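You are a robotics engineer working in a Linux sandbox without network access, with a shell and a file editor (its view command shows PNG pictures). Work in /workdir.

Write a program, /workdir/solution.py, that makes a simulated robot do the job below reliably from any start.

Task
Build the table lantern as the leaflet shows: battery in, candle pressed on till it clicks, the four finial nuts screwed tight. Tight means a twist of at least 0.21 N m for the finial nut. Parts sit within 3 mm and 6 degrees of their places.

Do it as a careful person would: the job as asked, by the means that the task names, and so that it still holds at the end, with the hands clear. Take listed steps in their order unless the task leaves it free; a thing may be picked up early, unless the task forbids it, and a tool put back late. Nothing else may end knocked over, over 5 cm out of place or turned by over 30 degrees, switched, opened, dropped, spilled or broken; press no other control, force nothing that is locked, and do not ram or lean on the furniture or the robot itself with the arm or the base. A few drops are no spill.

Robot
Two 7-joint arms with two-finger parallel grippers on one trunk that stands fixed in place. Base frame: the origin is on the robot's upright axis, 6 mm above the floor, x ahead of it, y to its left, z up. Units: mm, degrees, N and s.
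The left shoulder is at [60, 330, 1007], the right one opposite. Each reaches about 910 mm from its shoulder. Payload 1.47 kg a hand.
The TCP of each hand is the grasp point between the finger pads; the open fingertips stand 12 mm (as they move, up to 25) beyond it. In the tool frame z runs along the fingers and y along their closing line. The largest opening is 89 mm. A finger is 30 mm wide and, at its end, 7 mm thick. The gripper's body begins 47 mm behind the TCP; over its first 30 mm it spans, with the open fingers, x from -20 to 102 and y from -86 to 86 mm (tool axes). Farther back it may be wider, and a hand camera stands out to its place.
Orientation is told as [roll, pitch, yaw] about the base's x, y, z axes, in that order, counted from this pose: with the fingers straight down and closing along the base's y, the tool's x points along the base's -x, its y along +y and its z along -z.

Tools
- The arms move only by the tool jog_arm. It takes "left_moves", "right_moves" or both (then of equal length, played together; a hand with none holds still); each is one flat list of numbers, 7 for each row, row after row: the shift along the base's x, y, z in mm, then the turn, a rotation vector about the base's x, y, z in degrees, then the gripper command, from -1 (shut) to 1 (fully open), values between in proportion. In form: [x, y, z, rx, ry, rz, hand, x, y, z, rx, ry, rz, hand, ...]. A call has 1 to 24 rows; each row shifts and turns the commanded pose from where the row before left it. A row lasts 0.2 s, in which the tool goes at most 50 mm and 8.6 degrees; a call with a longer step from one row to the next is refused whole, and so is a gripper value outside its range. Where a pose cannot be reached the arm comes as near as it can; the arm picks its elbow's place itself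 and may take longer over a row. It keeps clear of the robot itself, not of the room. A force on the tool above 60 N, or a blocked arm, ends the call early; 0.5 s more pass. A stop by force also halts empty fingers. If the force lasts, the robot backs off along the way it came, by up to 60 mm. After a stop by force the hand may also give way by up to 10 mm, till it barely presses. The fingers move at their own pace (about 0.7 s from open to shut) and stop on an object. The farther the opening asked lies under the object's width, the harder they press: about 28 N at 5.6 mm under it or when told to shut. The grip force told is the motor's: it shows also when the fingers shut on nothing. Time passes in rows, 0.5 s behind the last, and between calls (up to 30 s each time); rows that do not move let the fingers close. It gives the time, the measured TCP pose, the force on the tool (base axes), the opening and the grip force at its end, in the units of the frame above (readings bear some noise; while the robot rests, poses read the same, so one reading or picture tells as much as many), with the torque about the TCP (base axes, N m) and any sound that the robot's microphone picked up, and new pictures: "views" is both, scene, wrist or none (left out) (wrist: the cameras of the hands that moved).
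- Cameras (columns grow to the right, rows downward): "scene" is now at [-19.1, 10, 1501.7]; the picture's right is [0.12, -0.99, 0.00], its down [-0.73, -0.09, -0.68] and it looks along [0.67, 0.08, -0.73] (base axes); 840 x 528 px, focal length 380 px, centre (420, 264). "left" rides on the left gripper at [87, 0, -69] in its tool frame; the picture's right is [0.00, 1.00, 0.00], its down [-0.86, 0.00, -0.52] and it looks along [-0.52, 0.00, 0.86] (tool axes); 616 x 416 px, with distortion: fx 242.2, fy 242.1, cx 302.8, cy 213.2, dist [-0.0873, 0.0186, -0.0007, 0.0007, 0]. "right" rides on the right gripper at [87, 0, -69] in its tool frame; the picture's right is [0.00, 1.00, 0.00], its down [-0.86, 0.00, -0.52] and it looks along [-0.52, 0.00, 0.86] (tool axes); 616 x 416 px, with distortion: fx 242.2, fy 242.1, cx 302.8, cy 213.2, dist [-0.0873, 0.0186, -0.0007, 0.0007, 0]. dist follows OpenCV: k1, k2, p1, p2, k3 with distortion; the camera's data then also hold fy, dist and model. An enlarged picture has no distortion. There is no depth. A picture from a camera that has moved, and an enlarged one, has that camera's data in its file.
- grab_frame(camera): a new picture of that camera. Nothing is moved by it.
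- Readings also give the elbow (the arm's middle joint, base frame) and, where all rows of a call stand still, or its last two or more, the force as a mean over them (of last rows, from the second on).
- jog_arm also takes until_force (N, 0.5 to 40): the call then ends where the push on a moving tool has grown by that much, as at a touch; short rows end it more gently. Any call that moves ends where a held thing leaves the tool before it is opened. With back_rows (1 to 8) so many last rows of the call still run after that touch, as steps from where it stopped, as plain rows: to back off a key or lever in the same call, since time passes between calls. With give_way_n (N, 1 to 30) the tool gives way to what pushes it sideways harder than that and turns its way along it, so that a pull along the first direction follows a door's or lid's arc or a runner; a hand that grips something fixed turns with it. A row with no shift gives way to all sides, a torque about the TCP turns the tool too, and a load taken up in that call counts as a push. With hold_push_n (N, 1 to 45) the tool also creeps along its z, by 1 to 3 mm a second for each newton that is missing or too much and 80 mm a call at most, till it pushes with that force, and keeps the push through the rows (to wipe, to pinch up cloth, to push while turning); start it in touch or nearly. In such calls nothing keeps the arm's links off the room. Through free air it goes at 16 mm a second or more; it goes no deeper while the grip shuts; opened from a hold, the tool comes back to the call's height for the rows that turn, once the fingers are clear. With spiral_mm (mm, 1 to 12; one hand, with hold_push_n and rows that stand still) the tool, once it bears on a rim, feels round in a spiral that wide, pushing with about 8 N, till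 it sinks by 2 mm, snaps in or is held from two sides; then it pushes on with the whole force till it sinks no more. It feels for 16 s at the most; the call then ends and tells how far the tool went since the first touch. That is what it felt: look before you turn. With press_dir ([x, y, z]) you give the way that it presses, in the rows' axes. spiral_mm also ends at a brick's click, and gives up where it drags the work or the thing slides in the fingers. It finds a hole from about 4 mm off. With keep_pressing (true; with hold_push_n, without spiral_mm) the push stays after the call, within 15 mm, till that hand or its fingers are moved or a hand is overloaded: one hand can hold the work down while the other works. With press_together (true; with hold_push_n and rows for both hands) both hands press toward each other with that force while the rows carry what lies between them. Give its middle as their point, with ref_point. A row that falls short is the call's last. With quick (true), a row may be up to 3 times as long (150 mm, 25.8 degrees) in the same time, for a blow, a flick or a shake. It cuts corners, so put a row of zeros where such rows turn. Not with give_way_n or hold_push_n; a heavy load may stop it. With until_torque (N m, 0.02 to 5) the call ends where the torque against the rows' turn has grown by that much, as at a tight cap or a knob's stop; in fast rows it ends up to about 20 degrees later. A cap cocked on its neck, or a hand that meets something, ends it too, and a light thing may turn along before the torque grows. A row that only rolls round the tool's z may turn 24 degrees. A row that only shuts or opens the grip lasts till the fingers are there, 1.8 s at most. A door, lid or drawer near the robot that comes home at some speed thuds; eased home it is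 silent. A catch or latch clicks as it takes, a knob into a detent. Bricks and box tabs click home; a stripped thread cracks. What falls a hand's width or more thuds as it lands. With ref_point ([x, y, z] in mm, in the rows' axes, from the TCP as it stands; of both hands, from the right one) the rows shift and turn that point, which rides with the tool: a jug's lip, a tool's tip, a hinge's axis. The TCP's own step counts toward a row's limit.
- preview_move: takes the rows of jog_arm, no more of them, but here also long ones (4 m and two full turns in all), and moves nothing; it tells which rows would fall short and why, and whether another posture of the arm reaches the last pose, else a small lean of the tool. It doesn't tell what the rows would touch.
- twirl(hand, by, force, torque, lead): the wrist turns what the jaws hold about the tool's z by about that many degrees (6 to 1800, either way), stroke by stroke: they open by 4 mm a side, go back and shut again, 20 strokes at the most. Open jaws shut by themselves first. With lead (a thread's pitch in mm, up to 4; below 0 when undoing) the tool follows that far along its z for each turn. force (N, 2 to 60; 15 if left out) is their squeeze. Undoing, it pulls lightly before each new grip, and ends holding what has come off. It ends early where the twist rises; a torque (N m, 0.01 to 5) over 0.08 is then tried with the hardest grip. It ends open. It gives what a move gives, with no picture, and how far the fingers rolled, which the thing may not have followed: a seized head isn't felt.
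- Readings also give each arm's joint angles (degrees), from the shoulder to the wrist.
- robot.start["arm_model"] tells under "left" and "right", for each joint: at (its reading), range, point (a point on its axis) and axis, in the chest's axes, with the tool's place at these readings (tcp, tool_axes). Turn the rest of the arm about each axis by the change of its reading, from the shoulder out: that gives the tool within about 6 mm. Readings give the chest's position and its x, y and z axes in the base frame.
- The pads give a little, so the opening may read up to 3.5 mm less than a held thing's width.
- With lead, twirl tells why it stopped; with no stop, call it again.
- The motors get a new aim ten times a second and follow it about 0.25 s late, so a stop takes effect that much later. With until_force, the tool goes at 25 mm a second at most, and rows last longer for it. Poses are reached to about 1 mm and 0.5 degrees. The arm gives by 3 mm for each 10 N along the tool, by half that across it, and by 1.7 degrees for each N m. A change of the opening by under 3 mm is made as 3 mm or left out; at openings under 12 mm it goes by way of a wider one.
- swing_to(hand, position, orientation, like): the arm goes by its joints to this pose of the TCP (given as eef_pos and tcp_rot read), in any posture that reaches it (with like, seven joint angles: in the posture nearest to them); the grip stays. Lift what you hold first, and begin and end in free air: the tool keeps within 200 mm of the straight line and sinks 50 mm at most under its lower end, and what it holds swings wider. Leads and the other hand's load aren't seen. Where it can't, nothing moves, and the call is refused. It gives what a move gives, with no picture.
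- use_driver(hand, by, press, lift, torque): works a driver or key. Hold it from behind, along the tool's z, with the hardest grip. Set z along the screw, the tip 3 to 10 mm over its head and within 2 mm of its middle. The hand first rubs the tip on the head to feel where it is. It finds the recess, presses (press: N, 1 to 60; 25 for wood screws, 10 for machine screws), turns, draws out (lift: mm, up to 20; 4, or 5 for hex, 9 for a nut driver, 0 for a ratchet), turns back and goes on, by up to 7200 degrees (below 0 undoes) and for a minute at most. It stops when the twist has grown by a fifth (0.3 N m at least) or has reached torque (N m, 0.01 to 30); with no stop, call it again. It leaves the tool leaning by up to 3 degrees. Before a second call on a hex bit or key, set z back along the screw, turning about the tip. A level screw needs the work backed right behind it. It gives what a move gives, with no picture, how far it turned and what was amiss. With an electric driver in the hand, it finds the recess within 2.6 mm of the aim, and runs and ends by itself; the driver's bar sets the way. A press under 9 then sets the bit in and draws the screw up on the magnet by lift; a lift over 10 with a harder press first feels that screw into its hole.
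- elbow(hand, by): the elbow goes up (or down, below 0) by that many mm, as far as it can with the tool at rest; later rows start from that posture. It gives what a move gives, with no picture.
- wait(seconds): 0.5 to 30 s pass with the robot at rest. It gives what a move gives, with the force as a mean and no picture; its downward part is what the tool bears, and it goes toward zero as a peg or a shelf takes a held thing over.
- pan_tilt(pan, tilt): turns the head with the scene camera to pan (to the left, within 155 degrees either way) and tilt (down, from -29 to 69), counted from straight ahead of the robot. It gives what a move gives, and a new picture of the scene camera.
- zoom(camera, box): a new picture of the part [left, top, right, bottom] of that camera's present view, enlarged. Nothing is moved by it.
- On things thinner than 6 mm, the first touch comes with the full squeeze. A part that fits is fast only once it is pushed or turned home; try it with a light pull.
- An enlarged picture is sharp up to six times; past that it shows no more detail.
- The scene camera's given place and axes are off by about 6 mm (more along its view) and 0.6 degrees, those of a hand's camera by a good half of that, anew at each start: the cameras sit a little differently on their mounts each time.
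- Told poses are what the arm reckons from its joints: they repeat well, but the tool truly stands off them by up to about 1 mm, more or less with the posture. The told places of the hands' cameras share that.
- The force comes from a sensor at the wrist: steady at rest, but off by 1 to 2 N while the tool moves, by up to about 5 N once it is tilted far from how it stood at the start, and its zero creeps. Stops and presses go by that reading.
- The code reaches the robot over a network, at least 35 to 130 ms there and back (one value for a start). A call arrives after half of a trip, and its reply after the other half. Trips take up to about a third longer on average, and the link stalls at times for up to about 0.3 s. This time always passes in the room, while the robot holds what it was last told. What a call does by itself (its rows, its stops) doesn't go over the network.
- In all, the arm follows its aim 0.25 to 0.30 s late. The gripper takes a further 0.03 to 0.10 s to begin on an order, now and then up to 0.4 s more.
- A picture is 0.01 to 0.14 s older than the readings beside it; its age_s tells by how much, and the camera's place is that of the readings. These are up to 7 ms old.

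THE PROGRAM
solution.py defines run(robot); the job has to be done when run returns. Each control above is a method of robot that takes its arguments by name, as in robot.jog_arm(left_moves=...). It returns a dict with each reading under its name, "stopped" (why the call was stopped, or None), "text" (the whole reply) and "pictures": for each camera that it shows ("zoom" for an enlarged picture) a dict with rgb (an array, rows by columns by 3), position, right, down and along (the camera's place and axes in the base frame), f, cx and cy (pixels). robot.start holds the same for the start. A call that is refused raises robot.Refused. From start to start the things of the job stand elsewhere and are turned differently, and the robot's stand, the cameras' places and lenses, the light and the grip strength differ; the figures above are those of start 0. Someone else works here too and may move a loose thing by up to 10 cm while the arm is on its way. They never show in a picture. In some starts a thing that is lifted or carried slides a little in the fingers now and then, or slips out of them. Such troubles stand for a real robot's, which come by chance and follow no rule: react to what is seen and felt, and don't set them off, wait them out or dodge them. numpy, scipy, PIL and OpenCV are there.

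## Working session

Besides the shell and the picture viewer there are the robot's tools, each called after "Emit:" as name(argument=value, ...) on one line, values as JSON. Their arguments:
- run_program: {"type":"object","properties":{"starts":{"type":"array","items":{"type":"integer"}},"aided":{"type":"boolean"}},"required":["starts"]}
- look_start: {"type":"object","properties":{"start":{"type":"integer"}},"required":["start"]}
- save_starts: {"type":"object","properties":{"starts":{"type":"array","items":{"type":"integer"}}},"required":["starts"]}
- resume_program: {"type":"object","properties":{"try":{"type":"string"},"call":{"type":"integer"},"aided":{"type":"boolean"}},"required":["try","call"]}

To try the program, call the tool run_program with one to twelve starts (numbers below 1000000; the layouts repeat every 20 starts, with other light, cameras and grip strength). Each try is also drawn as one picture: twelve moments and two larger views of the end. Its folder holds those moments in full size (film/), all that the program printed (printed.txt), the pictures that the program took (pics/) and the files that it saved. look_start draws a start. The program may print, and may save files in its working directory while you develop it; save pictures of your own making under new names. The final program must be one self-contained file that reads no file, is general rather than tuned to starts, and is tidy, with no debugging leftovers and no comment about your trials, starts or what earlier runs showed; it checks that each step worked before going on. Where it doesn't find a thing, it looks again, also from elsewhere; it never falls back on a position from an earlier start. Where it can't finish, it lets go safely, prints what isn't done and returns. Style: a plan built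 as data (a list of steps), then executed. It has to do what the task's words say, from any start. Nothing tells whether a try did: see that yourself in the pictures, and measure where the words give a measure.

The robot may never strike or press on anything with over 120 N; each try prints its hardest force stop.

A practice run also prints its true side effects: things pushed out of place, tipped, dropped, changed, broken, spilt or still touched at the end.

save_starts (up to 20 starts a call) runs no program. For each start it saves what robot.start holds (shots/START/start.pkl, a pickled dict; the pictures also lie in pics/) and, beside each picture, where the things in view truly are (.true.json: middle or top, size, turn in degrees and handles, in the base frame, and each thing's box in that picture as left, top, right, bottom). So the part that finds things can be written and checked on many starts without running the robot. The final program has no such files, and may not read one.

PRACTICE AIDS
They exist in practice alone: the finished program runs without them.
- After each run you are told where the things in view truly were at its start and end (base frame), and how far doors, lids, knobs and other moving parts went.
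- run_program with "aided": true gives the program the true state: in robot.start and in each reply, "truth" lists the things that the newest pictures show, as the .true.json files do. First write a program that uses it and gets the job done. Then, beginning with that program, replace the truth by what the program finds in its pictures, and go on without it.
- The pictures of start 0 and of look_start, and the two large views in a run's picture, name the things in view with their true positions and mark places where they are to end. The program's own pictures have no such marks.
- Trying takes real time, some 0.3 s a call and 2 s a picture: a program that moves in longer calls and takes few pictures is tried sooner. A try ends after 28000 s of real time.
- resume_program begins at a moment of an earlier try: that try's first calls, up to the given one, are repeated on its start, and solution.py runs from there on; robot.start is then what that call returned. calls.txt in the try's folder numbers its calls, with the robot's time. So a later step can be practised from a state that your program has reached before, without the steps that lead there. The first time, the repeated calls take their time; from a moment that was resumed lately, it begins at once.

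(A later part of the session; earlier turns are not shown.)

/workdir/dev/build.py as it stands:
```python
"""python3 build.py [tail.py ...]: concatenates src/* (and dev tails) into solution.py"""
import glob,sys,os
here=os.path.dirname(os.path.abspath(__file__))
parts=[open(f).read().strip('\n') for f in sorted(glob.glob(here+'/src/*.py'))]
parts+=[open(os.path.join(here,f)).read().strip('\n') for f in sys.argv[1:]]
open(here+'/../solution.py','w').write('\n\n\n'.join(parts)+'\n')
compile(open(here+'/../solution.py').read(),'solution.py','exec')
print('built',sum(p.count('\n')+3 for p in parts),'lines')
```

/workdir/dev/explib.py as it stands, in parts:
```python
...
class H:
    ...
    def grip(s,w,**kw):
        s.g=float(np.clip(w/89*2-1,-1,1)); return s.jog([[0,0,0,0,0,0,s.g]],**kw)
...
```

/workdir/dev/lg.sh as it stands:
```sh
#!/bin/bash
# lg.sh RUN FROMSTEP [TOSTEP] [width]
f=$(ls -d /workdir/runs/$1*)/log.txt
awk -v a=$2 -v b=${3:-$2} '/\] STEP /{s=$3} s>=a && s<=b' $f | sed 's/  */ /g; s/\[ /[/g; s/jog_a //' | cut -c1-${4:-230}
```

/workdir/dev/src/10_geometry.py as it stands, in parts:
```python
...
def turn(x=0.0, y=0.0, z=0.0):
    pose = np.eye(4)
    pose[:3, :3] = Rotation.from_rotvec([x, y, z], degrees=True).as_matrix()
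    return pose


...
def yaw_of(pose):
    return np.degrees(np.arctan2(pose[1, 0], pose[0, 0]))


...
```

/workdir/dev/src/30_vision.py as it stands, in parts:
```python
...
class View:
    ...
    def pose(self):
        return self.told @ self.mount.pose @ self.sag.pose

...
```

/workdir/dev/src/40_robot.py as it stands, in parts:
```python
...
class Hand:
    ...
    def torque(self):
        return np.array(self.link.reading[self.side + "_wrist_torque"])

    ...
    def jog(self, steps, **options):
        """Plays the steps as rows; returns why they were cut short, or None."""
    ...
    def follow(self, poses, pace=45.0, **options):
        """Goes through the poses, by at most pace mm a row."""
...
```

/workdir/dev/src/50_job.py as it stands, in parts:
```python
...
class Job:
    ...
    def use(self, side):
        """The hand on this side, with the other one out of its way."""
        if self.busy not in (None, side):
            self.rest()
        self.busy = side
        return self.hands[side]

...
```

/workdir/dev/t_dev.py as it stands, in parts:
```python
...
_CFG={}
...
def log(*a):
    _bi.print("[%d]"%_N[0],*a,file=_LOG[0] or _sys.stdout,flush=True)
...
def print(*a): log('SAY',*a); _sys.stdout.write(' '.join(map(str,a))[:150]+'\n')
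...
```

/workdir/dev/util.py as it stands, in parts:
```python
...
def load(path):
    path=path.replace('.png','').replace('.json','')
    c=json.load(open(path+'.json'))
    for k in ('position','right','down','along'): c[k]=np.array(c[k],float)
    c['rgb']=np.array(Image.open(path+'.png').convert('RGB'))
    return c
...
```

```bash
cd /workdir; dev/lg.sh 023_start2 11 11 | grep -v '\] \. ' ; dev/lg.sh 023_start2 9 10 | grep -v '\] \. '| grep lower;  dev/lg.sh 023_start6 9 11 | grep -v '\] \. '| grep -E 'lower|STEP'; dev/lg.sh 023_start4 18 21 400| grep -E 'twi|STEP|lower|seated'
```

```text
[494] STEP 11 skirt board 3 t 659.8 cpu 37 real 747
[497] track board (8, 5) sup 0.88 [687.35 -179.56 750.54 -1.3 -1.71 104.69] moved [-0.42 -1.15 -0.35 -1.86 -0. -0.54]
[505] fit board sup [0.88 0.82] [589.94 -25.02 944.62 -0.44 -3.41 4.32] moved [1.42 0.27 -1.6 -0.57 -3.29 0.02]
[505] fit lantern sup [0.77 0.7 ] [584.43 27.22 740.43 0. 0. 4.47] moved [0.32 -0.03 -0.01 -0. 0. 0.02]
[509] fit board sup [0.84 0.84] [588.4 -24.49 920.88 0.06 -0.05 4.63] moved [-0.09 -0.51 -0.19 0.13 -0.16 0.13]
[509] fit lantern sup [0.71 0.71] [584.28 27.11 740.48 0. 0. 4.53] moved [-0.16 -0.1 0.05 -0. -0. 0.06]
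[509] fit board sup [0.85 0.87] [588.47 -24.54 921. 0.1 -0.03 4.7 ] moved [0.07 -0.06 0.12 0.04 0.02 0.06]
[509] fit body sup [0.74 0.78] [584.36 27.17 740.28 0. 0. 4.43] moved [0.08 0.05 -0.2 -0. -0. -0.1 ]
[511] aimed [-0.13 -0.26 138.22 0.1 -0.04 0.26]
[512] lower 13 [-0.6 0.05 47.52 0.1 -0.04 0.36] [0.1 -0.3 0.8]
[514] lower 13 [0.25 0.08 47.37 0.3 -0.24 0.25] [-0.5 -0.1 1.4]
[516] lower 13 [0.32 0.59 47.62 0.3 -0.04 -0.25] [-0.2 0. 1. ]
[518] lower 13 [-0.44 -0.28 47.52 0.3 -0.04 0.25] [0.1 0.2 0.9]
[520] lower 13 [-0.07 0.54 47.52 0.2 -0.04 0.16] [0.4 -0.1 1.3]
[522] lower 13 [0.35 0.2 47.37 0.4 -0.24 0.05] [-0.6 0. 1.4]
[524] lower 13 [-0.02 0.43 47.5 0.4 -0.14 0.05] [0.1 0.3 0.9]
[526] lower 13 [0.45 0.14 47.47 0.2 -0.24 0.06] [-0.2 -0.2 1.6]
[526] SAY skirt board 3: the skirt board does not go in
[529] SAY Not done: skirt board 3; skirt board 4; lattice panel 1; lattice panel 2; lattice panel 3; lattice panel 4; top frame; finial nut 1 tight; finial nut 2 tight; finial nut 3 tight; finial nut 4 tight; roof; hands clear
[529] END t 718.8 cpu 38 real 853
[457] lower 13 [0.09 -0.15 47.04 -0.4 0.34 -0.23] [0. 0.1 0.8]
[459] lower 13 [0.08 -0.11 45.15 -0.09 -0.06 -0.13] [0.3 -0.4 -0.6]
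[461] lower 13 [-0.06 -0.22 15.21 -0.29 -0.26 -0.23] [0.4 1.2 -0.3]
[464] lower 13 [-0.51 0.16 13.25 0.01 -0.06 -0.33] [0.6 0.4 0.4]
[489] lower 13 [-0.22 -0.64 12.51 0.05 0.23 -0.21] [-0.1 0. 0. ]
[420] STEP 9 skirt board 1 t 555.5 cpu 34 real 612
[443] lower 13 [-0.85 0.35 12.62 0.06 -0.05 0.17] [1.9 2.6 -0.1]
[448] STEP 10 skirt board 2 t 600.7 cpu 35 real 665
[472] lower 13 [0.08 0.1 12.75 0.31 -0.41 0.33] [-0.3 0.2 0.5]
[477] STEP 11 skirt board 3 t 642.9 cpu 36 real 708
[502] lower 13 [0.56 0.05 46.21 -0.27 -0.04 0.15] [-0.1 -0.3 1.1]
[504] lower 13 [0.82 0.48 46.06 0.13 -0.25 0.04] [0.1 -0.2 1.1]
[506] lower 13 [0.69 0.52 46.33 0.03 0.05 -0.06] [-0.1 0.2 0.9]
[508] lower 13 [1.02 0.37 46.06 0.13 -0.25 0.04] [-0.1 0.1 1.1]
[510] lower 13 [0.79 0.52 46.33 0.03 0.05 -0.06] [0. 0.1 0.8]
[512] lower 13 [0.43 0.85 46.45 0.13 0.15 -0.26] [-0.1 -0.3 0.8]
[514] lower 13 [0.48 0.71 46.31 0.13 -0.05 -0.06] [-0.1 -0.6 0.8]
[516] lower 13 [0.76 0.24 46.21 0.03 -0.05 -0.16] [0.1 -0.5 0.7]
[659] STEP 18 finial nut 1 tight t 913.2 cpu 45 real 1037
[683] lower 8 [0.4 0.23 6.82 0.37 -0.01 0.16] [0.3 -0.1 0.8]
[684] . twirl l 1 [0. 0. 0.] {'by': 1800, 'force': 20, 'torque': 0.15, 'lead': 1.0} t 1002.8 [639.7, -10.8, 948.8] [-0.3, -0.8, -16.4] F [-0.7, 0.8, 1.2] w 35.3 fingers rolled: 1070.0 | strokes: 7
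[685] . twirl l 1 [0. 0. 0.] {'by': 1800, 'force': 20, 'torque': 0.15, 'lead': 1.0} t 1071.3 [640.0, -10.3, 945.5] [-0.9, -0.5, -16.5] F [-0.6, 1.1, 0.9] w 35.3 fingers rolled: 1080.0 | strokes: 7
[686] . twirl l 1 [0. 0. 0.] {'by': 1800, 'force': 20, 'torque': 0.15, 'lead': 1.0} t 1090.7 [639.6, -10.7, 945.8] [0.2, 0.7, 154.7] F [-0.8, 1.3, 1.2] w 35.3 fingers rolled: 2.0 | strokes: 2 | stopped: the twist at the wrist rose to the torque asked for
[701] twists [0.06 0.11 0.11 0.05 0.11 0.14 0.18 0.14 0.11 0.2 0.18 0.2 0.28 0.16] 0.22
[703] . twirl l 1 [0. 0. 0.] {'by': 1800, 'force': 20, 'torque': 0.15, 'lead': 1.0} t 1120.8 [639.8, -11.3, 945.6] [0.0, 0.8, 113.3] F [-0.7, 1.1, 1.0] w 34.9 fingers rolled: 0.0 | strokes: 2 | stopped: the twist at the wrist rose to the torque asked for
[718] twists [0.19 0.21 0.15 0.14 0.16 0.12 0.05 0.07 0.08 0.15 0.23 0.23 0.21 0.21] 0.22333333333333336
[720] . twirl l 1 [0. 0. 0.] {'by': 1800, 'force': 20, 'torque': 0.15, 'lead': 1.0} t 1151.1 [639.7, -10.9, 945.8] [-0.2, 0.6, 71.2] F [-0.8, 1.2, 1.0] w 34.9 fingers rolled: 0.0 | strokes: 2 | stopped: the twist at the wrist rose to the torque asked for
[735] twists [0.2 0.21 0.16 0.17 0.13 0.09 0.07 0.07 -0.05 0.12 0.11 0.1 0.11 0.19] 0.19000000000000003
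[737] . twirl l 1 [0. 0. 0.] {'by': 1800, 'force': 20, 'torque': 0.15, 'lead': 1.0} t 1181.7 [639.4, -11.4, 945.9] [-0.4, 0.3, 28.4] F [-1.1, 1.2, 0.9] w 34.9 fingers rolled: 1.0 | strokes: 2 | stopped: the twist at the wrist rose to the torque asked for
[753] twists [0.2 0.24 0.06 0.17 0.16 0.18 0.16 0.13 0.11 0.07 0.1 0.13 0.22 0.25] 0.19999999999999998
[761] STEP 19 finial nut 2 tight t 1213.3 cpu 46 real 1659
[790] lower 8 [-0.17 0.48 6.79 0.11 0.03 0.15] [0.6 1. 0.8]
[791] . twirl l 1 [0. 0. 0.] {'by': 1800, 'force': 20, 'torque': 0.15, 'lead': 1.0} t 1309.7 [631.7, 92.9, 948.8] [0.0, 0.7, -17.0] F [-0.9, 0.8, 1.3] w 35.3 fingers rolled: 1070.0 | strokes: 7
[792] . twirl l 1 [0. 0. 0.] {'by': 1800, 'force': 20, 'torque': 0.15, 'lead': 1.0} t 1377.8 [633.1, 92.6, 946.8] [0.6, 0.0, -17.6] F [-0.9, 1.2, 1.3] w 35.3 fingers rolled: 1080.0 | strokes: 7
[793] . twirl l 1 [0. 0. 0.] {'by': 1800, 'force': 20, 'torque': 0.15, 'lead': 1.0} t 1398.5 [633.4, 92.9, 947.3] [-0.4, 0.4, -172.9] F [-1.1, 1.2, 1.3] w 35.9 fingers rolled: 31.0 | strokes: 2 | stopped: the twist at the wrist rose to the torque asked for
[808] twists [0.1 0.14 0.13 0.18 0.08 0.27 0.13 0.11 0.18 0.23 0.13 0.21 0.19 0.18] 0.19333333333333336
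[810] . twirl l 1 [0. 0. 0.] {'by': 1800, 'force': 20, 'torque': 0.15, 'lead': 1.0} t 1429.3 [632.9, 92.5, 947.2] [-0.3, -0.2, 145.0] F [-0.5, 1.2, 1.4] w 35.3 fingers rolled: 1.0 | strokes: 2 | stopped: the twist at the wrist rose to the torque asked for
[825] twists [0.11 0.06 0.1 0.1 0.04 0.16 0.18 0.18 0.2 0.26 0.19 0.23 0.18 0.13] 0.22666666666666668
[827] . twirl l 1 [0. 0. 0.] {'by': 1800, 'force': 20, 'torque': 0.15, 'lead': 1.0} t 1459.8 [632.7, 92.1, 947.2] [0.0, -0.2, 102.8] F [-0.5, 1.3, 1.4] w 35.3 fingers rolled: 1.0 | strokes: 2 | stopped: the twist at the wrist rose to the torque asked for
[842] twists [0.14 0.09 0.11 0.09 0.07 0.1 0.17 0.24 0.19 0.21 0.19 0.21 0.21 0.25] 0.2233333333333333
[844] . twirl l 1 [0. 0. 0.] {'by': 1800, 'force': 20, 'torque': 0.15, 'lead': 1.0} t 1489.6 [632.3, 92.3, 946.9] [0.0, -0.3, 60.7] F [-0.2, 1.0, 1.8] w 35.3 fingers rolled: 0.0 | strokes: 2 | stopped: the twist at the wrist rose to the torque asked for
[860] twists [0.22 0.07 0.08 0.13 0.04 0.07 0.04 0.15 0.17 0.19 0.14 0.24 0.21 0.16] 0.20333333333333334
[868] STEP 20 finial nut 3 tight t 1519.7 cpu 48 real 2255
[888] lower 8 [0.37 -0.22 7.22 -0.26 -0.13 -0.2 ] [-0.8 0. 0.5]
[889] . twirl l 1 [0. 0. 0.] {'by': 1800, 'force': 20, 'torque': 0.15, 'lead': 1.0} t 1607.9 [536.4, -18.1, 947.2] [-0.8, -0.6, -37.3] F [-0.5, 1.3, 1.7] w 35.3 fingers rolled: 1090.0 | strokes: 7
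[890] . twirl l 1 [0. 0. 0.] {'by': 1800, 'force': 20, 'torque': 0.15, 'lead': 1.0} t 1682.8 [536.0, -18.1, 944.1] [-0.1, 1.1, 23.0] F [-0.1, 1.4, 1.8] w 35.3 fingers rolled: 1036.0 | strokes: 8 | stopped: the twist at the wrist rose to the torque asked for
[906] twists [0.15 0.15 0.15 0.11 0.07 0.04 0.04 0.08 0.17 0.17 0.19 0.17 0.18 0.13] 0.18000000000000002
[908] . twirl l 1 [0. 0. 0.] {'by': 1800, 'force': 20, 'torque': 0.15, 'lead': 1.0} t 1715.4 [536.0, -18.2, 944.0] [0.2, 0.6, 67.8] F [-0.2, 1.1, 1.8] w 34.9 fingers rolled: 1.0 | strokes: 2 | stopped: the twist at the wrist rose to the torque asked for
[923] twists [0.22 0.22 0.2 0.18 0.12 0.11 0.05 0.11 0.06 0.11 0.11 0.07 0.15 0.29] 0.21333333333333335
[925] . twirl l 1 [0. 0. 0.] {'by': 1800, 'force': 20, 'torque': 0.15, 'lead': 1.0} t 1745.8 [536.1, -18.1, 944.0] [-0.1, 0.3, 25.6] F [-0.3, 1.1, 1.6] w 34.9 fingers rolled: 0.0 | strokes: 2 | stopped: the twist at the wrist rose to the torque asked for
[941] twists [0.2 0.22 0.17 0.17 0.1 0.16 0.17 -0.06 0.02 0.08 0.06 0.16 0.22 0.2 ] 0.19666666666666666
[943] . twirl l 1 [0. 0. 0.] {'by': 1800, 'force': 20, 'torque': 0.15, 'lead': 1.0} t 1778.7 [536.0, -17.5, 944.1] [0.0, 0.0, 73.3] F [-0.2, 0.7, 2.0] w 34.4 fingers rolled: 0.0 | strokes: 2 | stopped: the twist at the wrist rose to the torque asked for
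[958] twists [0.21 0.15 0.19 0.21 0.2 0.18 0.14 0.15 0.05 0.09 0.1 0.06 0.11 0.1 ] 0.19999999999999998
[960] . twirl l 1 [0. 0. 0.] {'by': 1800, 'force': 20, 'torque': 0.15, 'lead': 1.0} t 1808.8 [536.0, -18.1, 943.9] [0.0, 0.2, 29.7] F [0.1, 0.9, 2.0] w 34.4 fingers rolled: 0.0 | strokes: 2 | stopped: the twist at the wrist rose to the torque asked for
[976] twists [0.17 0.24 0.21 0.18 0.19 0.23 0.09 0.08 0.07 0.02 0.07 0.08 0.02 0.1 ] 0.20999999999999996
[984] STEP 21 finial nut 4 tight t 1840.1 cpu 49 real 2988
[1014] lower 8 [0.02 0.02 7.09 -0.2 -0.13 -0.02] [-0.8 0.3 1.1]
[1015] . twirl l 1 [0. 0. 0.] {'by': 1800, 'force': 20, 'torque': 0.15, 'lead': 1.0} t 1940.7 [528.1, 86.5, 949.1] [0.2, -0.4, -28.5] F [-0.2, 0.7, 2.3] w 35.3 fingers rolled: 1090.0 | strokes: 7
[1016] . twirl l 1 [0. 0. 0.] {'by': 1800, 'force': 20, 'torque': 0.15, 'lead': 1.0} t 2009.1 [528.1, 87.2, 946.1] [-0.5, -0.5, -9.1] F [-0.1, 1.0, 2.1] w 35.3 fingers rolled: 1060.0 | strokes: 7
[1017] . twirl l 1 [0. 0. 0.] {'by': 1800, 'force': 20, 'torque': 0.15, 'lead': 1.0} t 2030.2 [527.6, 86.9, 945.9] [0.5, 0.5, -168.2] F [-0.1, 0.7, 1.8] w 35.3 fingers rolled: 37.0 | strokes: 2 | stopped: the twist at the wrist rose to the torque asked for
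[1032] twists [0.13 -0.04 0.01 0.04 0.11 0. 0.23 0.21 0.19 0.23 0.24 0.19 0.24 0.22] 0.22333333333333336
[1034] . twirl l 1 [0. 0. 0.] {'by': 1800, 'force': 20, 'torque': 0.15, 'lead': 1.0} t 2060.1 [528.1, 87.3, 945.7] [0.0, 0.8, 150.3] F [0.2, 0.8, 2.0] w 35.3 fingers rolled: 0.0 | strokes: 2 | stopped: the twist at the wrist rose to the torque asked for
[1049] twists [0.09 0.15 0.12 0.12 0.11 -0.02 0.13 0.14 0.17 0.17 0.15 0.2 0.27 0.25] 0.24
[1054] seated finial nut [-0.33 0.08 1.16 -0.25 0.32 0.83] 0.8158881479770809
```

```bash
cd /workdir; dev/lg.sh 023_start3 18 21 400| grep -E 'twists|STEP|lower|seated'; for s in 2 3 4 6; do echo == $s; dev/lg.sh 023_start$s 3 4 | grep -E 'STEP|pressed|pushed|touched|after|seated'; done
```

```text
[680] STEP 18 finial nut 1 tight t 962.8 cpu 44 real 1054
[702] lower 8 [0.01 0.08 6.84 -0.21 0.15 0.06] [0.7 0.1 -0.1]
[715] twists [0.2 0.08 0.2 0.28 0.24 0.32 0.32 0.34] 0.32666666666666666
[720] seated finial nut [-0.04 -0.24 0.68 -0.07 0.45 -0.1 ] 0.8553830844641108
[720] STEP 19 finial nut 2 tight t 1151.3 cpu 46 real 1399
[741] lower 8 [0.09 -0.38 11.96 -0.11 -0.09 -0.04] [-0.5 -0.2 0.1]
[744] lower 8 [-0.36 -0.39 6.66 -0.11 -0.09 -0.04] [0.1 0.1 0.4]
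[760] twists [0.14 0.14 0.18 0.15 0.16 0.28 0.29 0.22 0.23 0.35 0.24 0.35] 0.3133333333333334
[765] seated finial nut [-0.87 -0.17 0.94 0.01 0.43 -0.21] 0.8541290999454377
[765] STEP 20 finial nut 3 tight t 1356.6 cpu 47 real 1722
[783] lower 8 [-0.14 -0.51 7.1 0.28 0.05 0.04] [-0.3 -0.7 0.7]
[791] twists [0.22 0.36 0.35] 0.31
[796] seated finial nut [-0.21 -0.6 0.82 -0.05 0.16 0.27] 0.8573152588029248
[796] STEP 21 finial nut 4 tight t 1536.9 cpu 49 real 2009
[822] lower 8 [0.67 0.1 13.54 -0.12 -0.14 -0.32] [-0.3 0.2 0.9]
[825] lower 8 [-0.57 -0.33 7.34 -0.12 -0.14 -0.32] [-1.4 0.8 0.8]
[834] twists [0.3 0.22 0.29 0.31 0.35] 0.31666666666666665
[839] seated finial nut [-0.82 -0.21 0.9 -0.09 0.25 0.19] 0.8350938611743588
== 2
[140] STEP 3 battery in t 192.9 cpu 27 real 193
[173] pressed [-2.2 1.5 15.1] []
[177] pushed [0.31 -0.29 1.41 -0.34 -0.33 -0.02]
[182] touched 1.51022182595932
[201] pressed [-2.8 1.5 48.2] []
[205] after 1.4102218259592973
[210] seated battery [-0.39 0.36 0.71 -0.33 -0.25 0.01] 0.8297463519233585
[210] STEP 4 candle pressed on t 276.9 cpu 29 real 286
[253] pressed [-2.8 1.5 22.7] []
[264] touched 1.0429963551562196
[273] pressed [-3. 1.8 23.3] ['snap']
[277] after -0.4570036448437804
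[282] seated candle [-0.09 -0.01 -0.77 0.02 -0.04 0.01] 0.8960645388250482
== 3
[132] STEP 3 battery in t 195.2 cpu 26 real 190
[167] pressed [-2.4 2.1 14.2] []
[170] pushed [0.12 -0.23 1.07 -0.65 -0.67 0.13]
[175] touched 1.3385996032759522
[193] pressed [-2.5 2.7 50.9] []
[197] after 1.3385996032759522
[202] seated battery [-0.31 0.22 0.63 -0.02 -0.12 -0.06] 0.8906153527782592
[202] STEP 4 candle pressed on t 281.2 cpu 27 real 285
[245] pressed [-3. 2.7 22.9] []
[256] touched 1.4847652138495278
[267] pressed [-2. 1.7 26.8] ['snap']
[271] after 0.08476521384955049
[276] seated candle [-0.2 -0.08 -0.77 -0.08 -0. 0.06] 0.9165059728070004
== 4
[134] STEP 3 battery in t 193.1 cpu 26 real 192
[168] pressed [-2.2 1.2 15.1] []
[172] pushed [0.09 -0.26 1.13 -0.05 -0.41 -0.16]
[177] touched 2.4286266218838364
[195] pressed [-2.4 3.2 49. ] []
[199] after 2.128626621883882
[204] seated battery [-0.47 0.28 0.79 -0.53 -0.35 -0.01] 0.8764559882392786
[204] STEP 4 candle pressed on t 278.7 cpu 28 real 290
[240] pressed [-4.1 3.2 23.9] []
[253] touched 2.0637630149443567
[261] pressed [-3.4 2.4 20.5] ['snap']
[265] after 0.8637630149444249
[270] seated candle [-0.06 -0.01 -0.7 -0.04 -0.18 0.03] 0.911579456333928
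== 6
[142] STEP 3 battery in t 196.5 cpu 27 real 195
[172] pressed [-1.6 1.1 14.4] []
[176] pushed [0.23 -0.13 4.76 -0.19 -0.43 0.26]
[183] touched 4.647293711258044
[204] pressed [-1.6 1.3 48.8] []
[208] after 0.8472937112580894
[213] seated battery [-0.02 0.02 0.94 -0.16 -0.82 0. ] 0.8637014635644806
[213] STEP 4 candle pressed on t 281.9 cpu 28 real 288
[242] pressed [-2.5 2. 23.7] []
[254] touched 2.689638759695981
[270] pressed [-3.2 2. 38.7] ['snap']
[274] after 1.289638759696004
[279] seated candle [-0.07 -0.05 -0.42 0.01 -0.22 0.04] 0.9218714927606476
```

```bash
cd /workdir; ls runs/023_start4 | grep -v dbg | grep -v state; ls runs/023_start4/dbg_06[6-9]*; ls runs/023_start4/pics | wc -l;  ls runs/023_start4/pics | sed -n 1,8p; dev/lg.sh 023_start4 18 18 300 | sed -n 1,60p; grep -i nut shots/1/pics/*.true.json | head -3 | cut -c1-600
```

```text
calls.txt
cfg.pkl
film
film.png
log.txt
pics
printed.txt
rec.pkl
solution.py
runs/023_start4/dbg_0663_track.jpg
runs/023_start4/dbg_0673_fit.jpg
runs/023_start4/dbg_0677_fit.jpg
402
000_left.json
000_left.png
000_right.json
000_right.png
000_scene.json
000_scene.png
004_scene.json
004_scene.png
[659] STEP 18 finial nut 1 tight t 913.2 cpu 45 real 1037
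[660] . l 1 [0. 0. 0.] t 914.8 [580.6, 87.2, 975.1] [0.2, 0.3, -176.4] F [-0.4, 0.7, 0.9] w 35.7 
[661] . l 11 [133.2 136.9 -150.5] t 917.7 [713.3, 224.9, 824.0] [-0.3, 0.2, -174.5] F [-0.5, 0.6, 0.2] w 35.7 
[662] . wait l 1 [0. 0. 0.] {'seconds': 0.5} t 918.8 [713.7, 225.1, 824.6] [-0.3, 0.3, -174.5] F [-0.4, 0.6, 0.7] w 35.7 
[663] track nut (8, 0) sup 0.86 [712.52 225.07 751.91 -0. -0. 5.59] moved [-1.19 1.1 0.25 -0. -0. 0. ]
[664] . l 10 [-1.2 -0. -44.8] {'until_force': 5} t 921.8 [712.7, 224.7, 779.9] [0.1, -0.2, -174.5] F [-0.6, 0.7, 0.9] w 35.7 
[665] . l 1 [0. 0. 0.] t 922.6 [712.6, 224.5, 779.8] [0.2, -0.2, -174.5] F [-0.7, 0.7, 0.7] w 35.7 
[666] . l 2 [-0. 0.3 0. ] t 923.7 [712.6, 224.5, 779.8] [0.2, -0.2, -174.5] F [-0.7, 0.6, 0.7] w 35.7 
[667] . l 2 [-0. 0.3 0. ] t 924.7 [712.6, 225.5, 779.7] [0.2, -0.2, -174.5] F [-0.6, 0.8, 1.0] w 35.7 
[668] . l 1 [0. 0. 0.] t 925.9 [712.6, 225.5, 779.8] [0.2, -0.2, -174.5] F [-0.6, 0.8, 0.8] w 22.9 
[669] . l 3 [0. 0. 14.] t 927.1 [712.5, 225.5, 794.0] [0.2, -0.2, -174.5] F [-0.6, 0.6, 0.1] w 22.9 
[670] . l 14 [-73.1 -237.3 181.7] t 930.6 [639.2, -12.0, 975.2] [0.0, -0.1, 154.2] F [-0.6, 0.8, 0.0] w 22.9 
[671] . wait l 1 [0. 0. 0.] {'seconds': 0.5} t 931.6 [639.3, -12.0, 975.0] [0.0, -0.1, 154.2] F [-0.5, 0.7, 0.0] w 22.9 
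[673] fit nut sup [0.82 0.85] [639.64 -12.67 947.85 -0.17 0.09 -25.71] moved [0.67 -0.45 0.74 -0.39 0.15 -0. ]
[673] fit lantern sup [0.63 0.78] [583.94 36.93 741.37 -0. 0. 4.09] moved [0.16 0.45 -0.46 0. -0. 0.16]
[674] . l 5 [-0.2 1.4 -4.5] {'until_force': 5} t 933.7 [639.5, -11.0, 970.6] [0.0, -0.2, 153.7] F [-0.5, 0.7, 0.0] w 22.9 
[675] . wait l 1 [0. 0. 0.] {'seconds': 0.5} t 934.8 [639.6, -11.0, 971.0] [0.0, -0.1, 153.7] F [-0.4, 1.0, 0.2] w 22.9 
[677] fit nut sup [0.79 0.84] [639.44 -11.3 943.2 -0.12 0.22 -26.21] moved [-0.61 0.12 -0.65 0.02 0.14 -0. ]
[677] fit lantern sup [0.66 0.77] [583.51 37.06 741.18 -0. 0. 4.06] moved [-0.41 0.16 -0.19 0. -0. -0.03]
[677] fit nut sup [0.8 0.84] [639.69 -11.51 943.45 -0.2 0.14 -26.21] moved [0.31 -0.08 0.25 -0.06 -0.09 -0. ]
[677] fit body sup [0.85 0.79] [583.6 36.93 741.62 -0. 0. 4.13] moved [0.07 -0.14 0.44 -0. -0. 0.07]
[678] . l 3 [-0.6 0.2 -11.3] t 936.6 [638.5, -10.1, 959.1] [0.0, -0.2, 154.2] F [-0.5, 0.8, 0.3] w 22.9 
[679] . l 1 [0. 0. 0.] t 937.4 [638.6, -10.1, 959.2] [0.0, -0.2, 154.2] F [-0.6, 0.9, 0.2] w 22.9 
[680] . l 2 [0.3 -0.4 0.3] t 938.4 [639.7, -11.3, 959.9] [0.0, -0.2, 154.2] F [-0.6, 1.0, 0.1] w 22.9 
[681] . l 2 [-0.3 0.4 -0.1] t 939.4 [638.8, -10.9, 959.3] [0.0, -0.2, 154.2] F [-0.7, 0.9, 0.2] w 22.9 
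[682] . l 2 [0.2 0.1 0.2] t 940.4 [639.0, -11.0, 960.2] [-0.7, 0.0, 154.2] F [-0.6, 0.7, 0.0] w 22.9 
[682] aimed [0.08 0.01 15.02 0.47 -0.01 0.16]
[683] . l 11 [0. 0. -11.] {'until_force': 3.5} t 942.9 [639.4, -10.9, 952.0] [-0.6, 0.0, 154.2] F [-0.3, 0.6, 0.8] w 22.9 STOP 10 (left hand): on the row's line, as far along as the tool got
[683] lower 8 [0.4 0.23 6.82 0.37 -0.01 0.16] [0.3 -0.1 0.8]
[684] . twirl l 1 [0. 0. 0.] {'by': 1800, 'force': 20, 'torque': 0.15, 'lead': 1.0} t 1002.8 [639.7, -10.8, 948.8] [-0.3, -0.8, -16.4] F [-0.7, 0.8, 1.2] w 35.3 fingers rolled: 1070.0 | strokes: 7
[685] . twirl l 1 [0. 0. 0.] {'by': 1800, 'force': 20, 'torque': 0.15, 'lead': 1.0} t 1071.3 [640.0, -10.3, 945.5] [-0.9, -0.5, -16.5] F [-0.6, 1.1, 0.9] w 35.3 fingers rolled: 1080.0 | strokes: 7
[686] . twirl l 1 [0. 0. 0.] {'by': 1800, 'force': 20, 'torque': 0.15, 'lead': 1.0} t 1090.7 [639.6, -10.7, 945.8] [0.2, 0.7, 154.7] F [-0.8, 1.3, 1.2] w 35.3 fingers rolled: 2.0 | strokes: 2 | stopped: the twist at the wrist rose to the torque asked for
[687] . l 1 [0. 0. 0.] t 1091.7 [639.6, -10.8, 945.9] [0.2, 0.7, 154.7] F [-0.7, 1.3, 1.0] w 22.9 
[688] . l 3 [0. 0. 0.] t 1092.9 [639.5, -10.7, 945.9] [0.1, 0.7, 152.1] F [-0.3, 1.3, 0.9] w 22.9 
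[689] . l 3 [0. 0. 0.] t 1094.1 [639.5, -10.7, 945.9] [0.1, 0.6, 149.1] F [-0.6, 1.6, 0.9] w 22.9 
[690] . l 3 [0. 0. 0.] t 1095.3 [639.5, -10.7, 945.9] [0.0, 0.6, 146.2] F [-0.7, 1.4, 0.8] w 22.5 
[691] . l 3 [0. 0. 0.] t 1096.6 [639.5, -10.7, 945.9] [0.0, 0.6, 143.1] F [-0.8, 1.0, 1.0] w 22.9 
[692] . l 3 [0. 0. 0.] t 1097.8 [639.5, -10.7, 945.8] [0.0, 0.7, 140.1] F [-0.9, 1.0, 1.0] w 22.9 
[693] . l 3 [0. 0. 0.] t 1099.0 [639.5, -10.7, 945.8] [0.0, 0.7, 136.9] F [-0.7, 0.9, 1.3] w 22.9 
[694] . l 3 [0. 0. 0.] t 1100.2 [639.5, -10.6, 945.8] [0.0, 0.7, 134.1] F [-0.9, 0.7, 1.0] w 22.9 
[695] . l 3 [0. 0. 0.] t 1101.5 [639.5, -10.6, 945.8] [-0.1, 0.7, 131.3] F [-1.2, 1.1, 1.0] w 22.9 
[696] . l 3 [0. 0. 0.] t 1102.7 [639.5, -10.6, 945.8] [-0.1, 0.7, 128.1] F [-0.6, 1.1, 0.9] w 22.5 
[697] . l 3 [0. 0. 0.] t 1103.9 [639.5, -10.6, 945.8] [-0.1, 0.7, 125.3] F [-0.1, 0.4, 1.1] w 22.5 
[698] . l 3 [0. 0. 0.] t 1105.1 [639.6, -10.7, 945.8] [-0.1, 0.7, 122.2] F [-1.0, 0.5, 1.1] w 22.5 
[699] . l 3 [0. 0. 0.] t 1106.3 [639.6, -10.7, 945.8] [-0.1, 0.7, 119.3] F [-1.4, 1.2, 1.5] w 22.5 
[700] . l 3 [0. 0. 0.] t 1107.5 [639.6, -10.8, 945.8] [-0.1, 0.8, 116.5] F [-0.1, 0.6, 1.0] w 22.5 
[701] . l 3 [0. 0. 0.] t 1108.7 [639.7, -10.8, 945.8] [0.0, 0.8, 113.3] F [-1.4, 1.5, 1.8] w 22.9 
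[701] twists [0.06 0.11 0.11 0.05 0.11 0.14 0.18 0.14 0.11 0.2 0.18 0.2 0.28 0.16] 0.22
[702] . l 1 [0. 0. 0.] t 1110.1 [639.7, -10.8, 945.8] [0.0, 0.8, 112.8] F [-0.5, 1.1, 1.1] w 35.9 
[703] . twirl l 1 [0. 0. 0.] {'by': 1800, 'force': 20, 'torque': 0.15, 'lead': 1.0} t 1120.8 [639.8, -11.3, 945.6] [0.0, 0.8, 113.3] F [-0.7, 1.1, 1.0] w 34.9 fingers rolled: 0.0 | strokes: 2 | stopped: the twist at the wrist rose to the torque asked for
[704] . l 1 [0. 0. 0.] t 1121.8 [639.8, -11.3, 945.6] [0.0, 0.8, 113.4] F [-1.7, 1.7, 1.8] w 22.9 
[705] . l 3 [0. 0. 0.] t 1123.0 [639.8, -11.3, 945.6] [0.0, 0.8, 110.8] F [-1.6, 1.7, 1.5] w 22.9 
[706] . l 3 [0. 0. 0.] t 1124.2 [639.8, -11.3, 945.6] [0.0, 0.8, 107.5] F [0.2, 0.5, 0.8] w 22.9 
[707] . l 3 [0. 0. 0.] t 1125.4 [639.8, -11.2, 945.5] [0.0, 0.8, 104.4] F [-1.3, 0.9, 1.0] w 22.9 
[708] . l 3 [0. 0. 0.] t 1126.7 [639.8, -11.1, 945.5] [0.0, 0.8, 101.6] F [-1.9, 1.6, 1.4] w 22.9 
[709] . l 3 [0. 0. 0.] t 1127.9 [639.8, -11.0, 945.5] [0.0, 0.8, 98.6] F [0.0, 0.4, 0.9] w 22.9 
[710] . l 3 [0. 0. 0.] t 1129.1 [639.8, -11.0, 945.5] [0.0, 0.8, 95.6] F [0.1, 0.9, 0.6] w 22.9 
[711] . l 3 [0. 0. 0.] t 1130.3 [639.7, -11.1, 945.5] [-0.3, 0.8, 92.5] F [-1.7, 1.5, 0.8] w 22.9 
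[712] . l 3 [0. 0. 0.] t 1131.5 [639.7, -11.1, 945.5] [-0.3, 0.8, 89.3] F [0.1, 0.6, 0.9] w 22.9 
[713] . l 3 [0. 0. 0.] t 1132.7 [639.8, -10.9, 945.5] [-0.2, 0.8, 86.7] F [0.2, 1.2, 0.9] w 22.5 
```

```bash
cd /workdir; ls runs/023_start4/pics | grep -E '^(66|67|75|76)'; cat dev/mont.py; python3 dev/mont.py runs/023_start4/pics/663*.png runs/023_start4/pics/676*.png -c 2 -g 0.7 -s 1.3
```

```text
660_zoom.json
660_zoom.png
661_zoom.json
661_zoom.png
664_zoom.json
664_zoom.png
665_zoom.json
665_zoom.png
678_zoom.json
678_zoom.png
679_zoom.json
679_zoom.png
import sys, numpy as np
from PIL import Image
def mont(files,cols=2,out='/tmp/m.png',gamma=0.75,scale=1.0):
    ims=[Image.open(f).convert('RGB') for f in files]
    ims=[i.resize((int(i.width*scale),int(i.height*scale)),Image.LANCZOS) for i in ims]
    w=max(i.width for i in ims); h=max(i.height for i in ims)
    W=Image.new('RGB',(w*cols,h*((len(ims)+cols-1)//cols)))
    for k,i in enumerate(ims): W.paste(i,((k%cols)*w,(k//cols)*h))
    Image.fromarray((255*(np.array(W)/255.)**gamma).astype(np.uint8)).save(out)
if __name__=='__main__':
    import argparse
    a=argparse.ArgumentParser(); a.add_argument('f',nargs='+'); a.add_argument('-c',type=int,default=2); a.add_argument('-o',default='/tmp/m.png'); a.add_argument('-g',type=float,default=0.75); a.add_argument('-s',type=float,default=1)
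    a=a.parse_args(); mont(a.f,a.c,a.o,a.g,a.s)Traceback (most recent call last):
  File "/workdir/dev/mont.py", line 13, in <module>
    a=a.parse_args(); mont(a.f,a.c,a.o,a.g,a.s)
                      ~~~~^^^^^^^^^^^^^^^^^^^^^
  File "/workdir/dev/mont.py", line 4, in mont
    ims=[Image.open(f).convert('RGB') for f in files]
         ~~~~~~~~~~^^^
    fp = builtins.open(filename, "rb")
FileNotFoundError: [Errno 2] No such file or directory: 'runs/023_start4/pics/663*.png'
```

View /tmp/m.png

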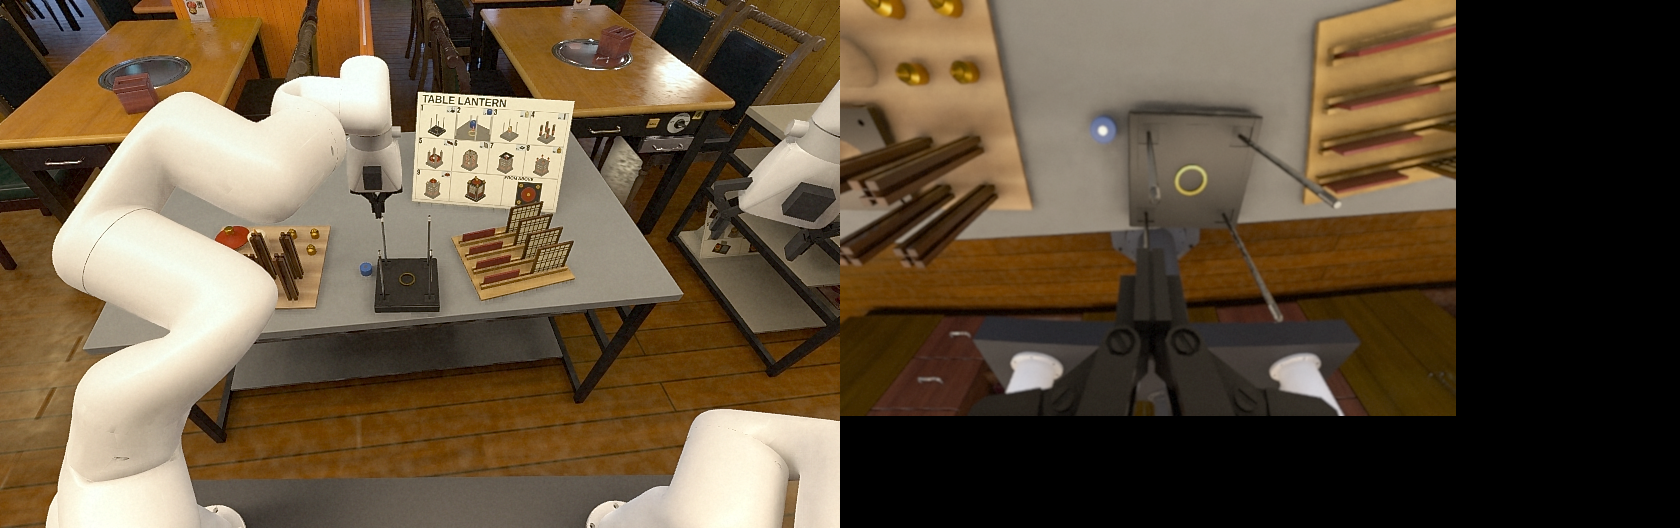

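```bash
cd /workdir; ls runs/023_start4/pics | grep -E '^(66|67|68|75|76).*png' | tr '\n' ' '; python3 dev/mont.py runs/023_start4/pics/678_zoom.png runs/023_start4/pics/664_zoom.png runs/023_start4/dbg_0663_track.jpg -c 3 -g 0.7 -s 0.9
```

```text
660_zoom.png 661_zoom.png 664_zoom.png 665_zoom.png 678_zoom.png 679_zoom.png 685_zoom.png 
```

View /tmp/m.png

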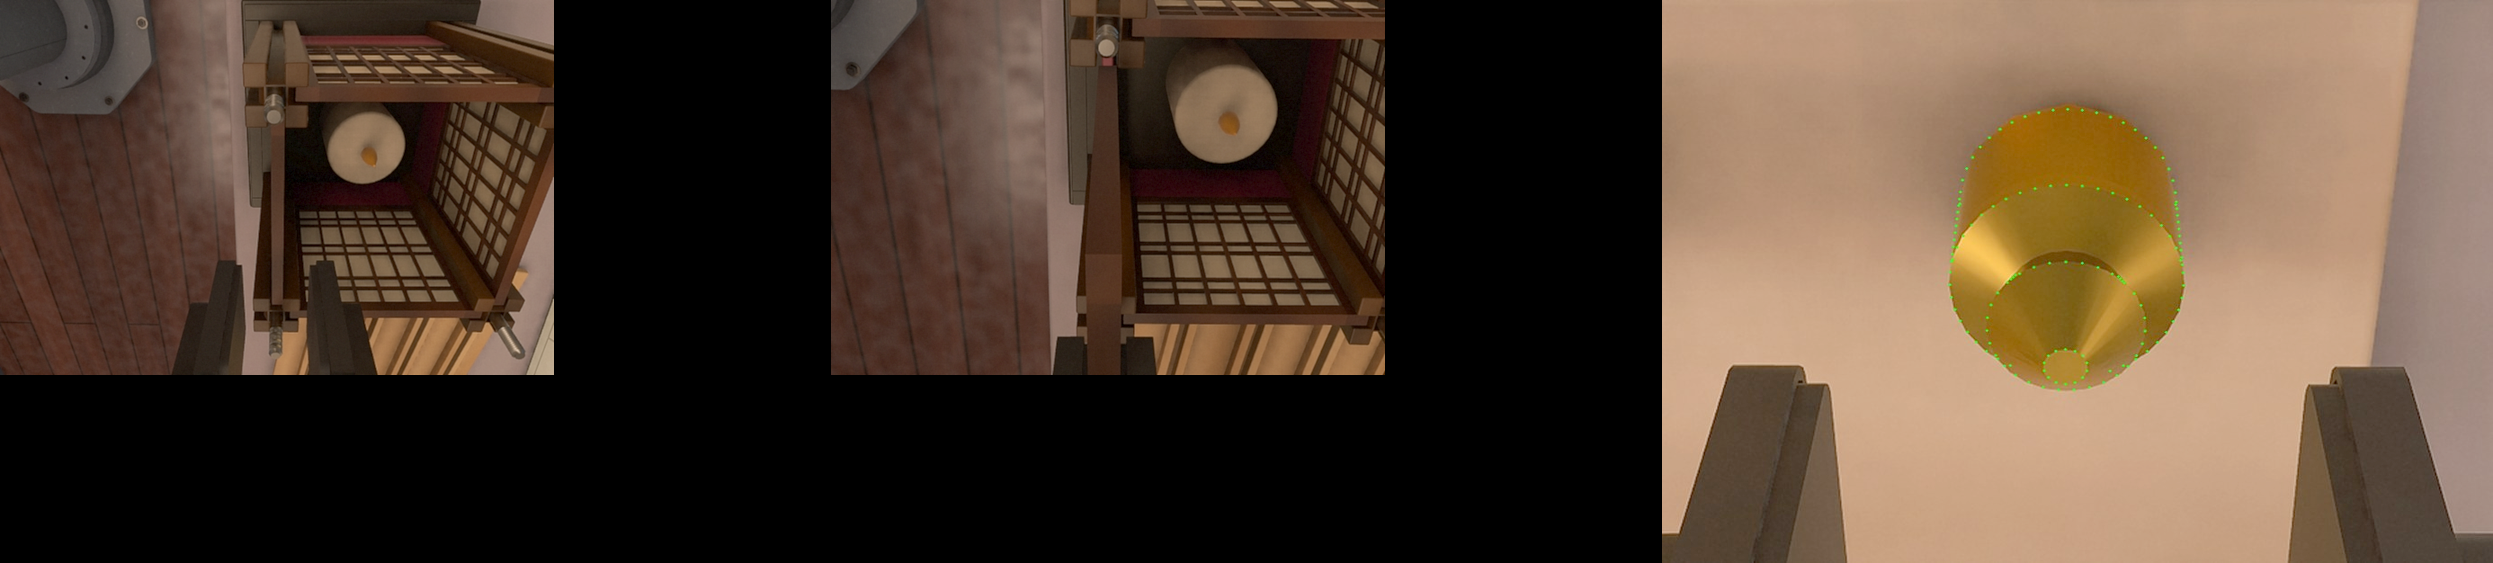

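```bash
cd /workdir; grep -n twirl runs/023_start4/calls.txt | head -3 | cut -c1-200; python3 - <<'E'
import pickle,sys
sys.argv=['x']
for run,n in(('023_start4',690),('023_start3',710),('023_start2',150),('023_start6',150)):
    f=open(f'/workdir/runs/{run}/rec.pkl','rb'); out=set()
    try:
        while True:
            name,kw,r=pickle.load(f)
            if 'left_finger_force' in r and r['left_finger_force']>5: out.add((round(r['left_grip_width']),round(r['left_finger_force'])))
    except EOFError: pass
    print(run,sorted(out))
E
cat > dev/c.py <<'E'
def _exp(job):
    h=job.use('left'); h.asked=36
    def ang():
        r=job.link('grab_frame',camera='left')
        return [(t.get('turn') or t.get('turn_deg') or t, t.get('middle')) for t in r['truth'] if 'nut' in str(t) ][:1]
    r=job.link('grab_frame',camera='left'); log(r['truth'])
    t0=h.torque[2]; h.grip(0)
    for i in range(24):
        h.jog([np.r_[0,0,0,2*h.pose[:3,2]],np.zeros(6),np.zeros(6)])
        log('X',i,round(yaw_of(h.pose),1),round(h.torque[2]-t0,3),ang())
    for per,n,q in ((8,8,0),(23,4,0),(23,4,0),(25,4,1)):
        h.grip(36); h.follow([h.pose@turn(z=-per*n)]); h.grip(0)
        s=h.jog([np.r_[0,0,0,per*h.pose[:3,2]]]*n,**({'quick':True} if q else {}))
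        log('Y',per,q,s,round(h.torque[2]-t0,3),ang(),job.link.sounds)
    h.grip(36); log('Z',ang())
_CFG.update(state="/workdir/runs/023_start4/state_18.pkl",until=0,pre=_exp)
E
cd dev; python3 build.py t_dev.py c.py
```

```text
684:684 1002.8 s twirl
685:685 1071.3 s twirl
686:686 1090.7 s twirl
023_start4 [(0, 20), (0, 21), (0, 22), (6, 27), (6, 28), (22, 27), (22, 28), (22, 29), (23, 27), (23, 28), (23, 29), (30, 27), (30, 28), (30, 29), (34, 27), (34, 28), (34, 29), (45, 27), (45, 28), (45, 29)]
023_start3 [(0, 22), (0, 23), (6, 27), (6, 28), (22, 27), (22, 28), (22, 29), (23, 27), (23, 28), (23, 29), (30, 28), (34, 27), (34, 28), (45, 27), (45, 28)]
023_start2 [(0, 21), (0, 22), (0, 23), (6, 27), (6, 28), (22, 27), (22, 28), (22, 29), (30, 27), (30, 28), (45, 27), (45, 28), (45, 29)]
023_start6 [(0, 20), (0, 21), (0, 22), (0, 23), (6, 27), (6, 28), (22, 27), (22, 28), (22, 29), (30, 27), (30, 28), (30, 29), (45, 27), (45, 28)]
built 1590 lines
```

Emit:
resume_program(try="023_start4", call=685, aided=true)

```text
start 4: the program ran to its end; ended at 1136 s after 72 calls; force stops 0; side effects: none; picture: runs/024_start4/film.png
truly, at the start (base frame, mm): lantern base middle [761.0, 54.0, 836.0], turned -77.0 degrees; lantern battery middle [776.0, 360.0, 763.0], turned -85.0 degrees; grooved post middle [625.0, 302.0, 822.0], turned -85.0 degrees; skirt board middle [592.0, -154.0, 770.0], turned -95.0 degrees; lattice panel middle [581.0, -278.0, 802.0], turned -95.0 degrees; grooved post middle [631.0, 237.0, 822.0], turned -85.0 degrees; skirt board middle [642.0, -159.0, 770.0], turned -95.0 degrees; lattice panel middle [631.0, -282.0, 802.0], turned -95.0 degrees; grooved post middle [561.0, 296.0, 822.0], turned -85.0 degrees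; skirt board middle [692.0, -163.0, 770.0], turned -95.0 degrees; lattice panel middle [681.0, -286.0, 802.0], turned -95.0 degrees; grooved post middle [566.0, 231.0, 822.0], turned -85.0 degrees; skirt board middle [741.0, -167.0, 770.0], turned -95.0 degrees; lattice panel middle [731.0, -291.0, 802.0], turned -95.0 degrees; top frame middle [596.0, 408.0, 765.0], turned -85.0 degrees; lantern roof middle [743.0, 445.0, 774.0], turned -85.0 degrees
truly, at the end (base frame, mm): lantern base middle [579.0, 32.0, 836.0], turned -90.0 degrees; grooved post middle [527.0, 84.0, 838.0], turned -89.0 degrees; skirt board middle [631.0, 33.0, 790.0], turned 90.0 degrees; lattice panel middle [631.0, 33.0, 858.0], turned -90.0 degrees; grooved post middle [527.0, -20.0, 838.0], turned -90.0 degrees; skirt board middle [579.0, -19.0, 790.0], turned -180.0 degrees; lattice panel middle [580.0, -19.0, 858.0], turned -180.0 degrees; grooved post middle [631.0, -19.0, 838.0], turned -91.0 degrees; skirt board middle [527.0, 32.0, 790.0], turned 90.0 degrees; lattice panel middle [528.0, 32.0, 858.0], turned -90.0 degrees; top frame middle [579.0, 32.0, 913.0], turned -90.0 degrees; lantern roof middle [743.0, 445.0, 774.0], turned -85.0 degrees; electric candle middle [579.0, 32.0, 811.0], turned -90.0 degrees; finial nut middle [707.0, 284.0, 767.0], turned -85.0 degrees; finial nut middle [631.0, -19.0, 933.0], turned -129.0 degrees; finial nut middle [767.0, 289.0, 767.0], turned -85.0 degrees
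The lantern is built.
```

```bash
cd /workdir; grep -v '\] *\. ' runs/024_start4/log.txt | cut -c1-260
```

```text
[660] [{'name': 'lantern base', 'centre': [584.0, 36.0, 836.0], 'size': [150.0, 150.0, 188.0], 'yaw': -86.0, 'tilt': 0, 'foot_top_z': [742.0, 930.0]}, {'name': 'lantern battery', 'centre': [583.0, 36.0, 783.0], 'size': [30.0, 30.0, 21.0], 'yaw': -85.0, 'tilt':
[663] X 0 161.5 0.07 []
[665] X 1 159.6 0.11 []
[667] X 2 157.8 0.1 []
[669] X 3 155.6 0.08 []
[671] X 4 153.7 0.08 []
[673] X 5 151.8 0.03 []
[675] X 6 149.6 0.04 []
[677] X 7 147.5 0.06 []
[679] X 8 145.6 0.09 []
[681] X 9 143.6 0.11 []
[683] X 10 141.8 0.05 []
[685] X 11 139.8 0.07 []
[687] X 12 137.6 0.11 []
[689] X 13 135.5 0.06 []
[691] X 14 133.7 0.13 []
[693] X 15 131.6 0.11 []
[695] X 16 130.6 0.11 []
[697] X 17 130.2 0.06 []
[699] X 18 130.2 0.06 []
[701] X 19 129.9 0.11 []
[703] X 20 129.8 0.09 []
[705] X 21 129.6 0.12 []
[707] X 22 129.4 0.01 []
[709] X 23 129.4 0.01 []
[714] Y 8 0 None 0.13 [] []
[719] Y 23 0 None 0.14 [] []
[724] Y 23 0 None 0.02 [] []
[729] Y 25 1 None 0.11 [] []
[731] Z []
[731] SAY The lantern is built.
[731] END t 1135.8 cpu 2 real 204
```

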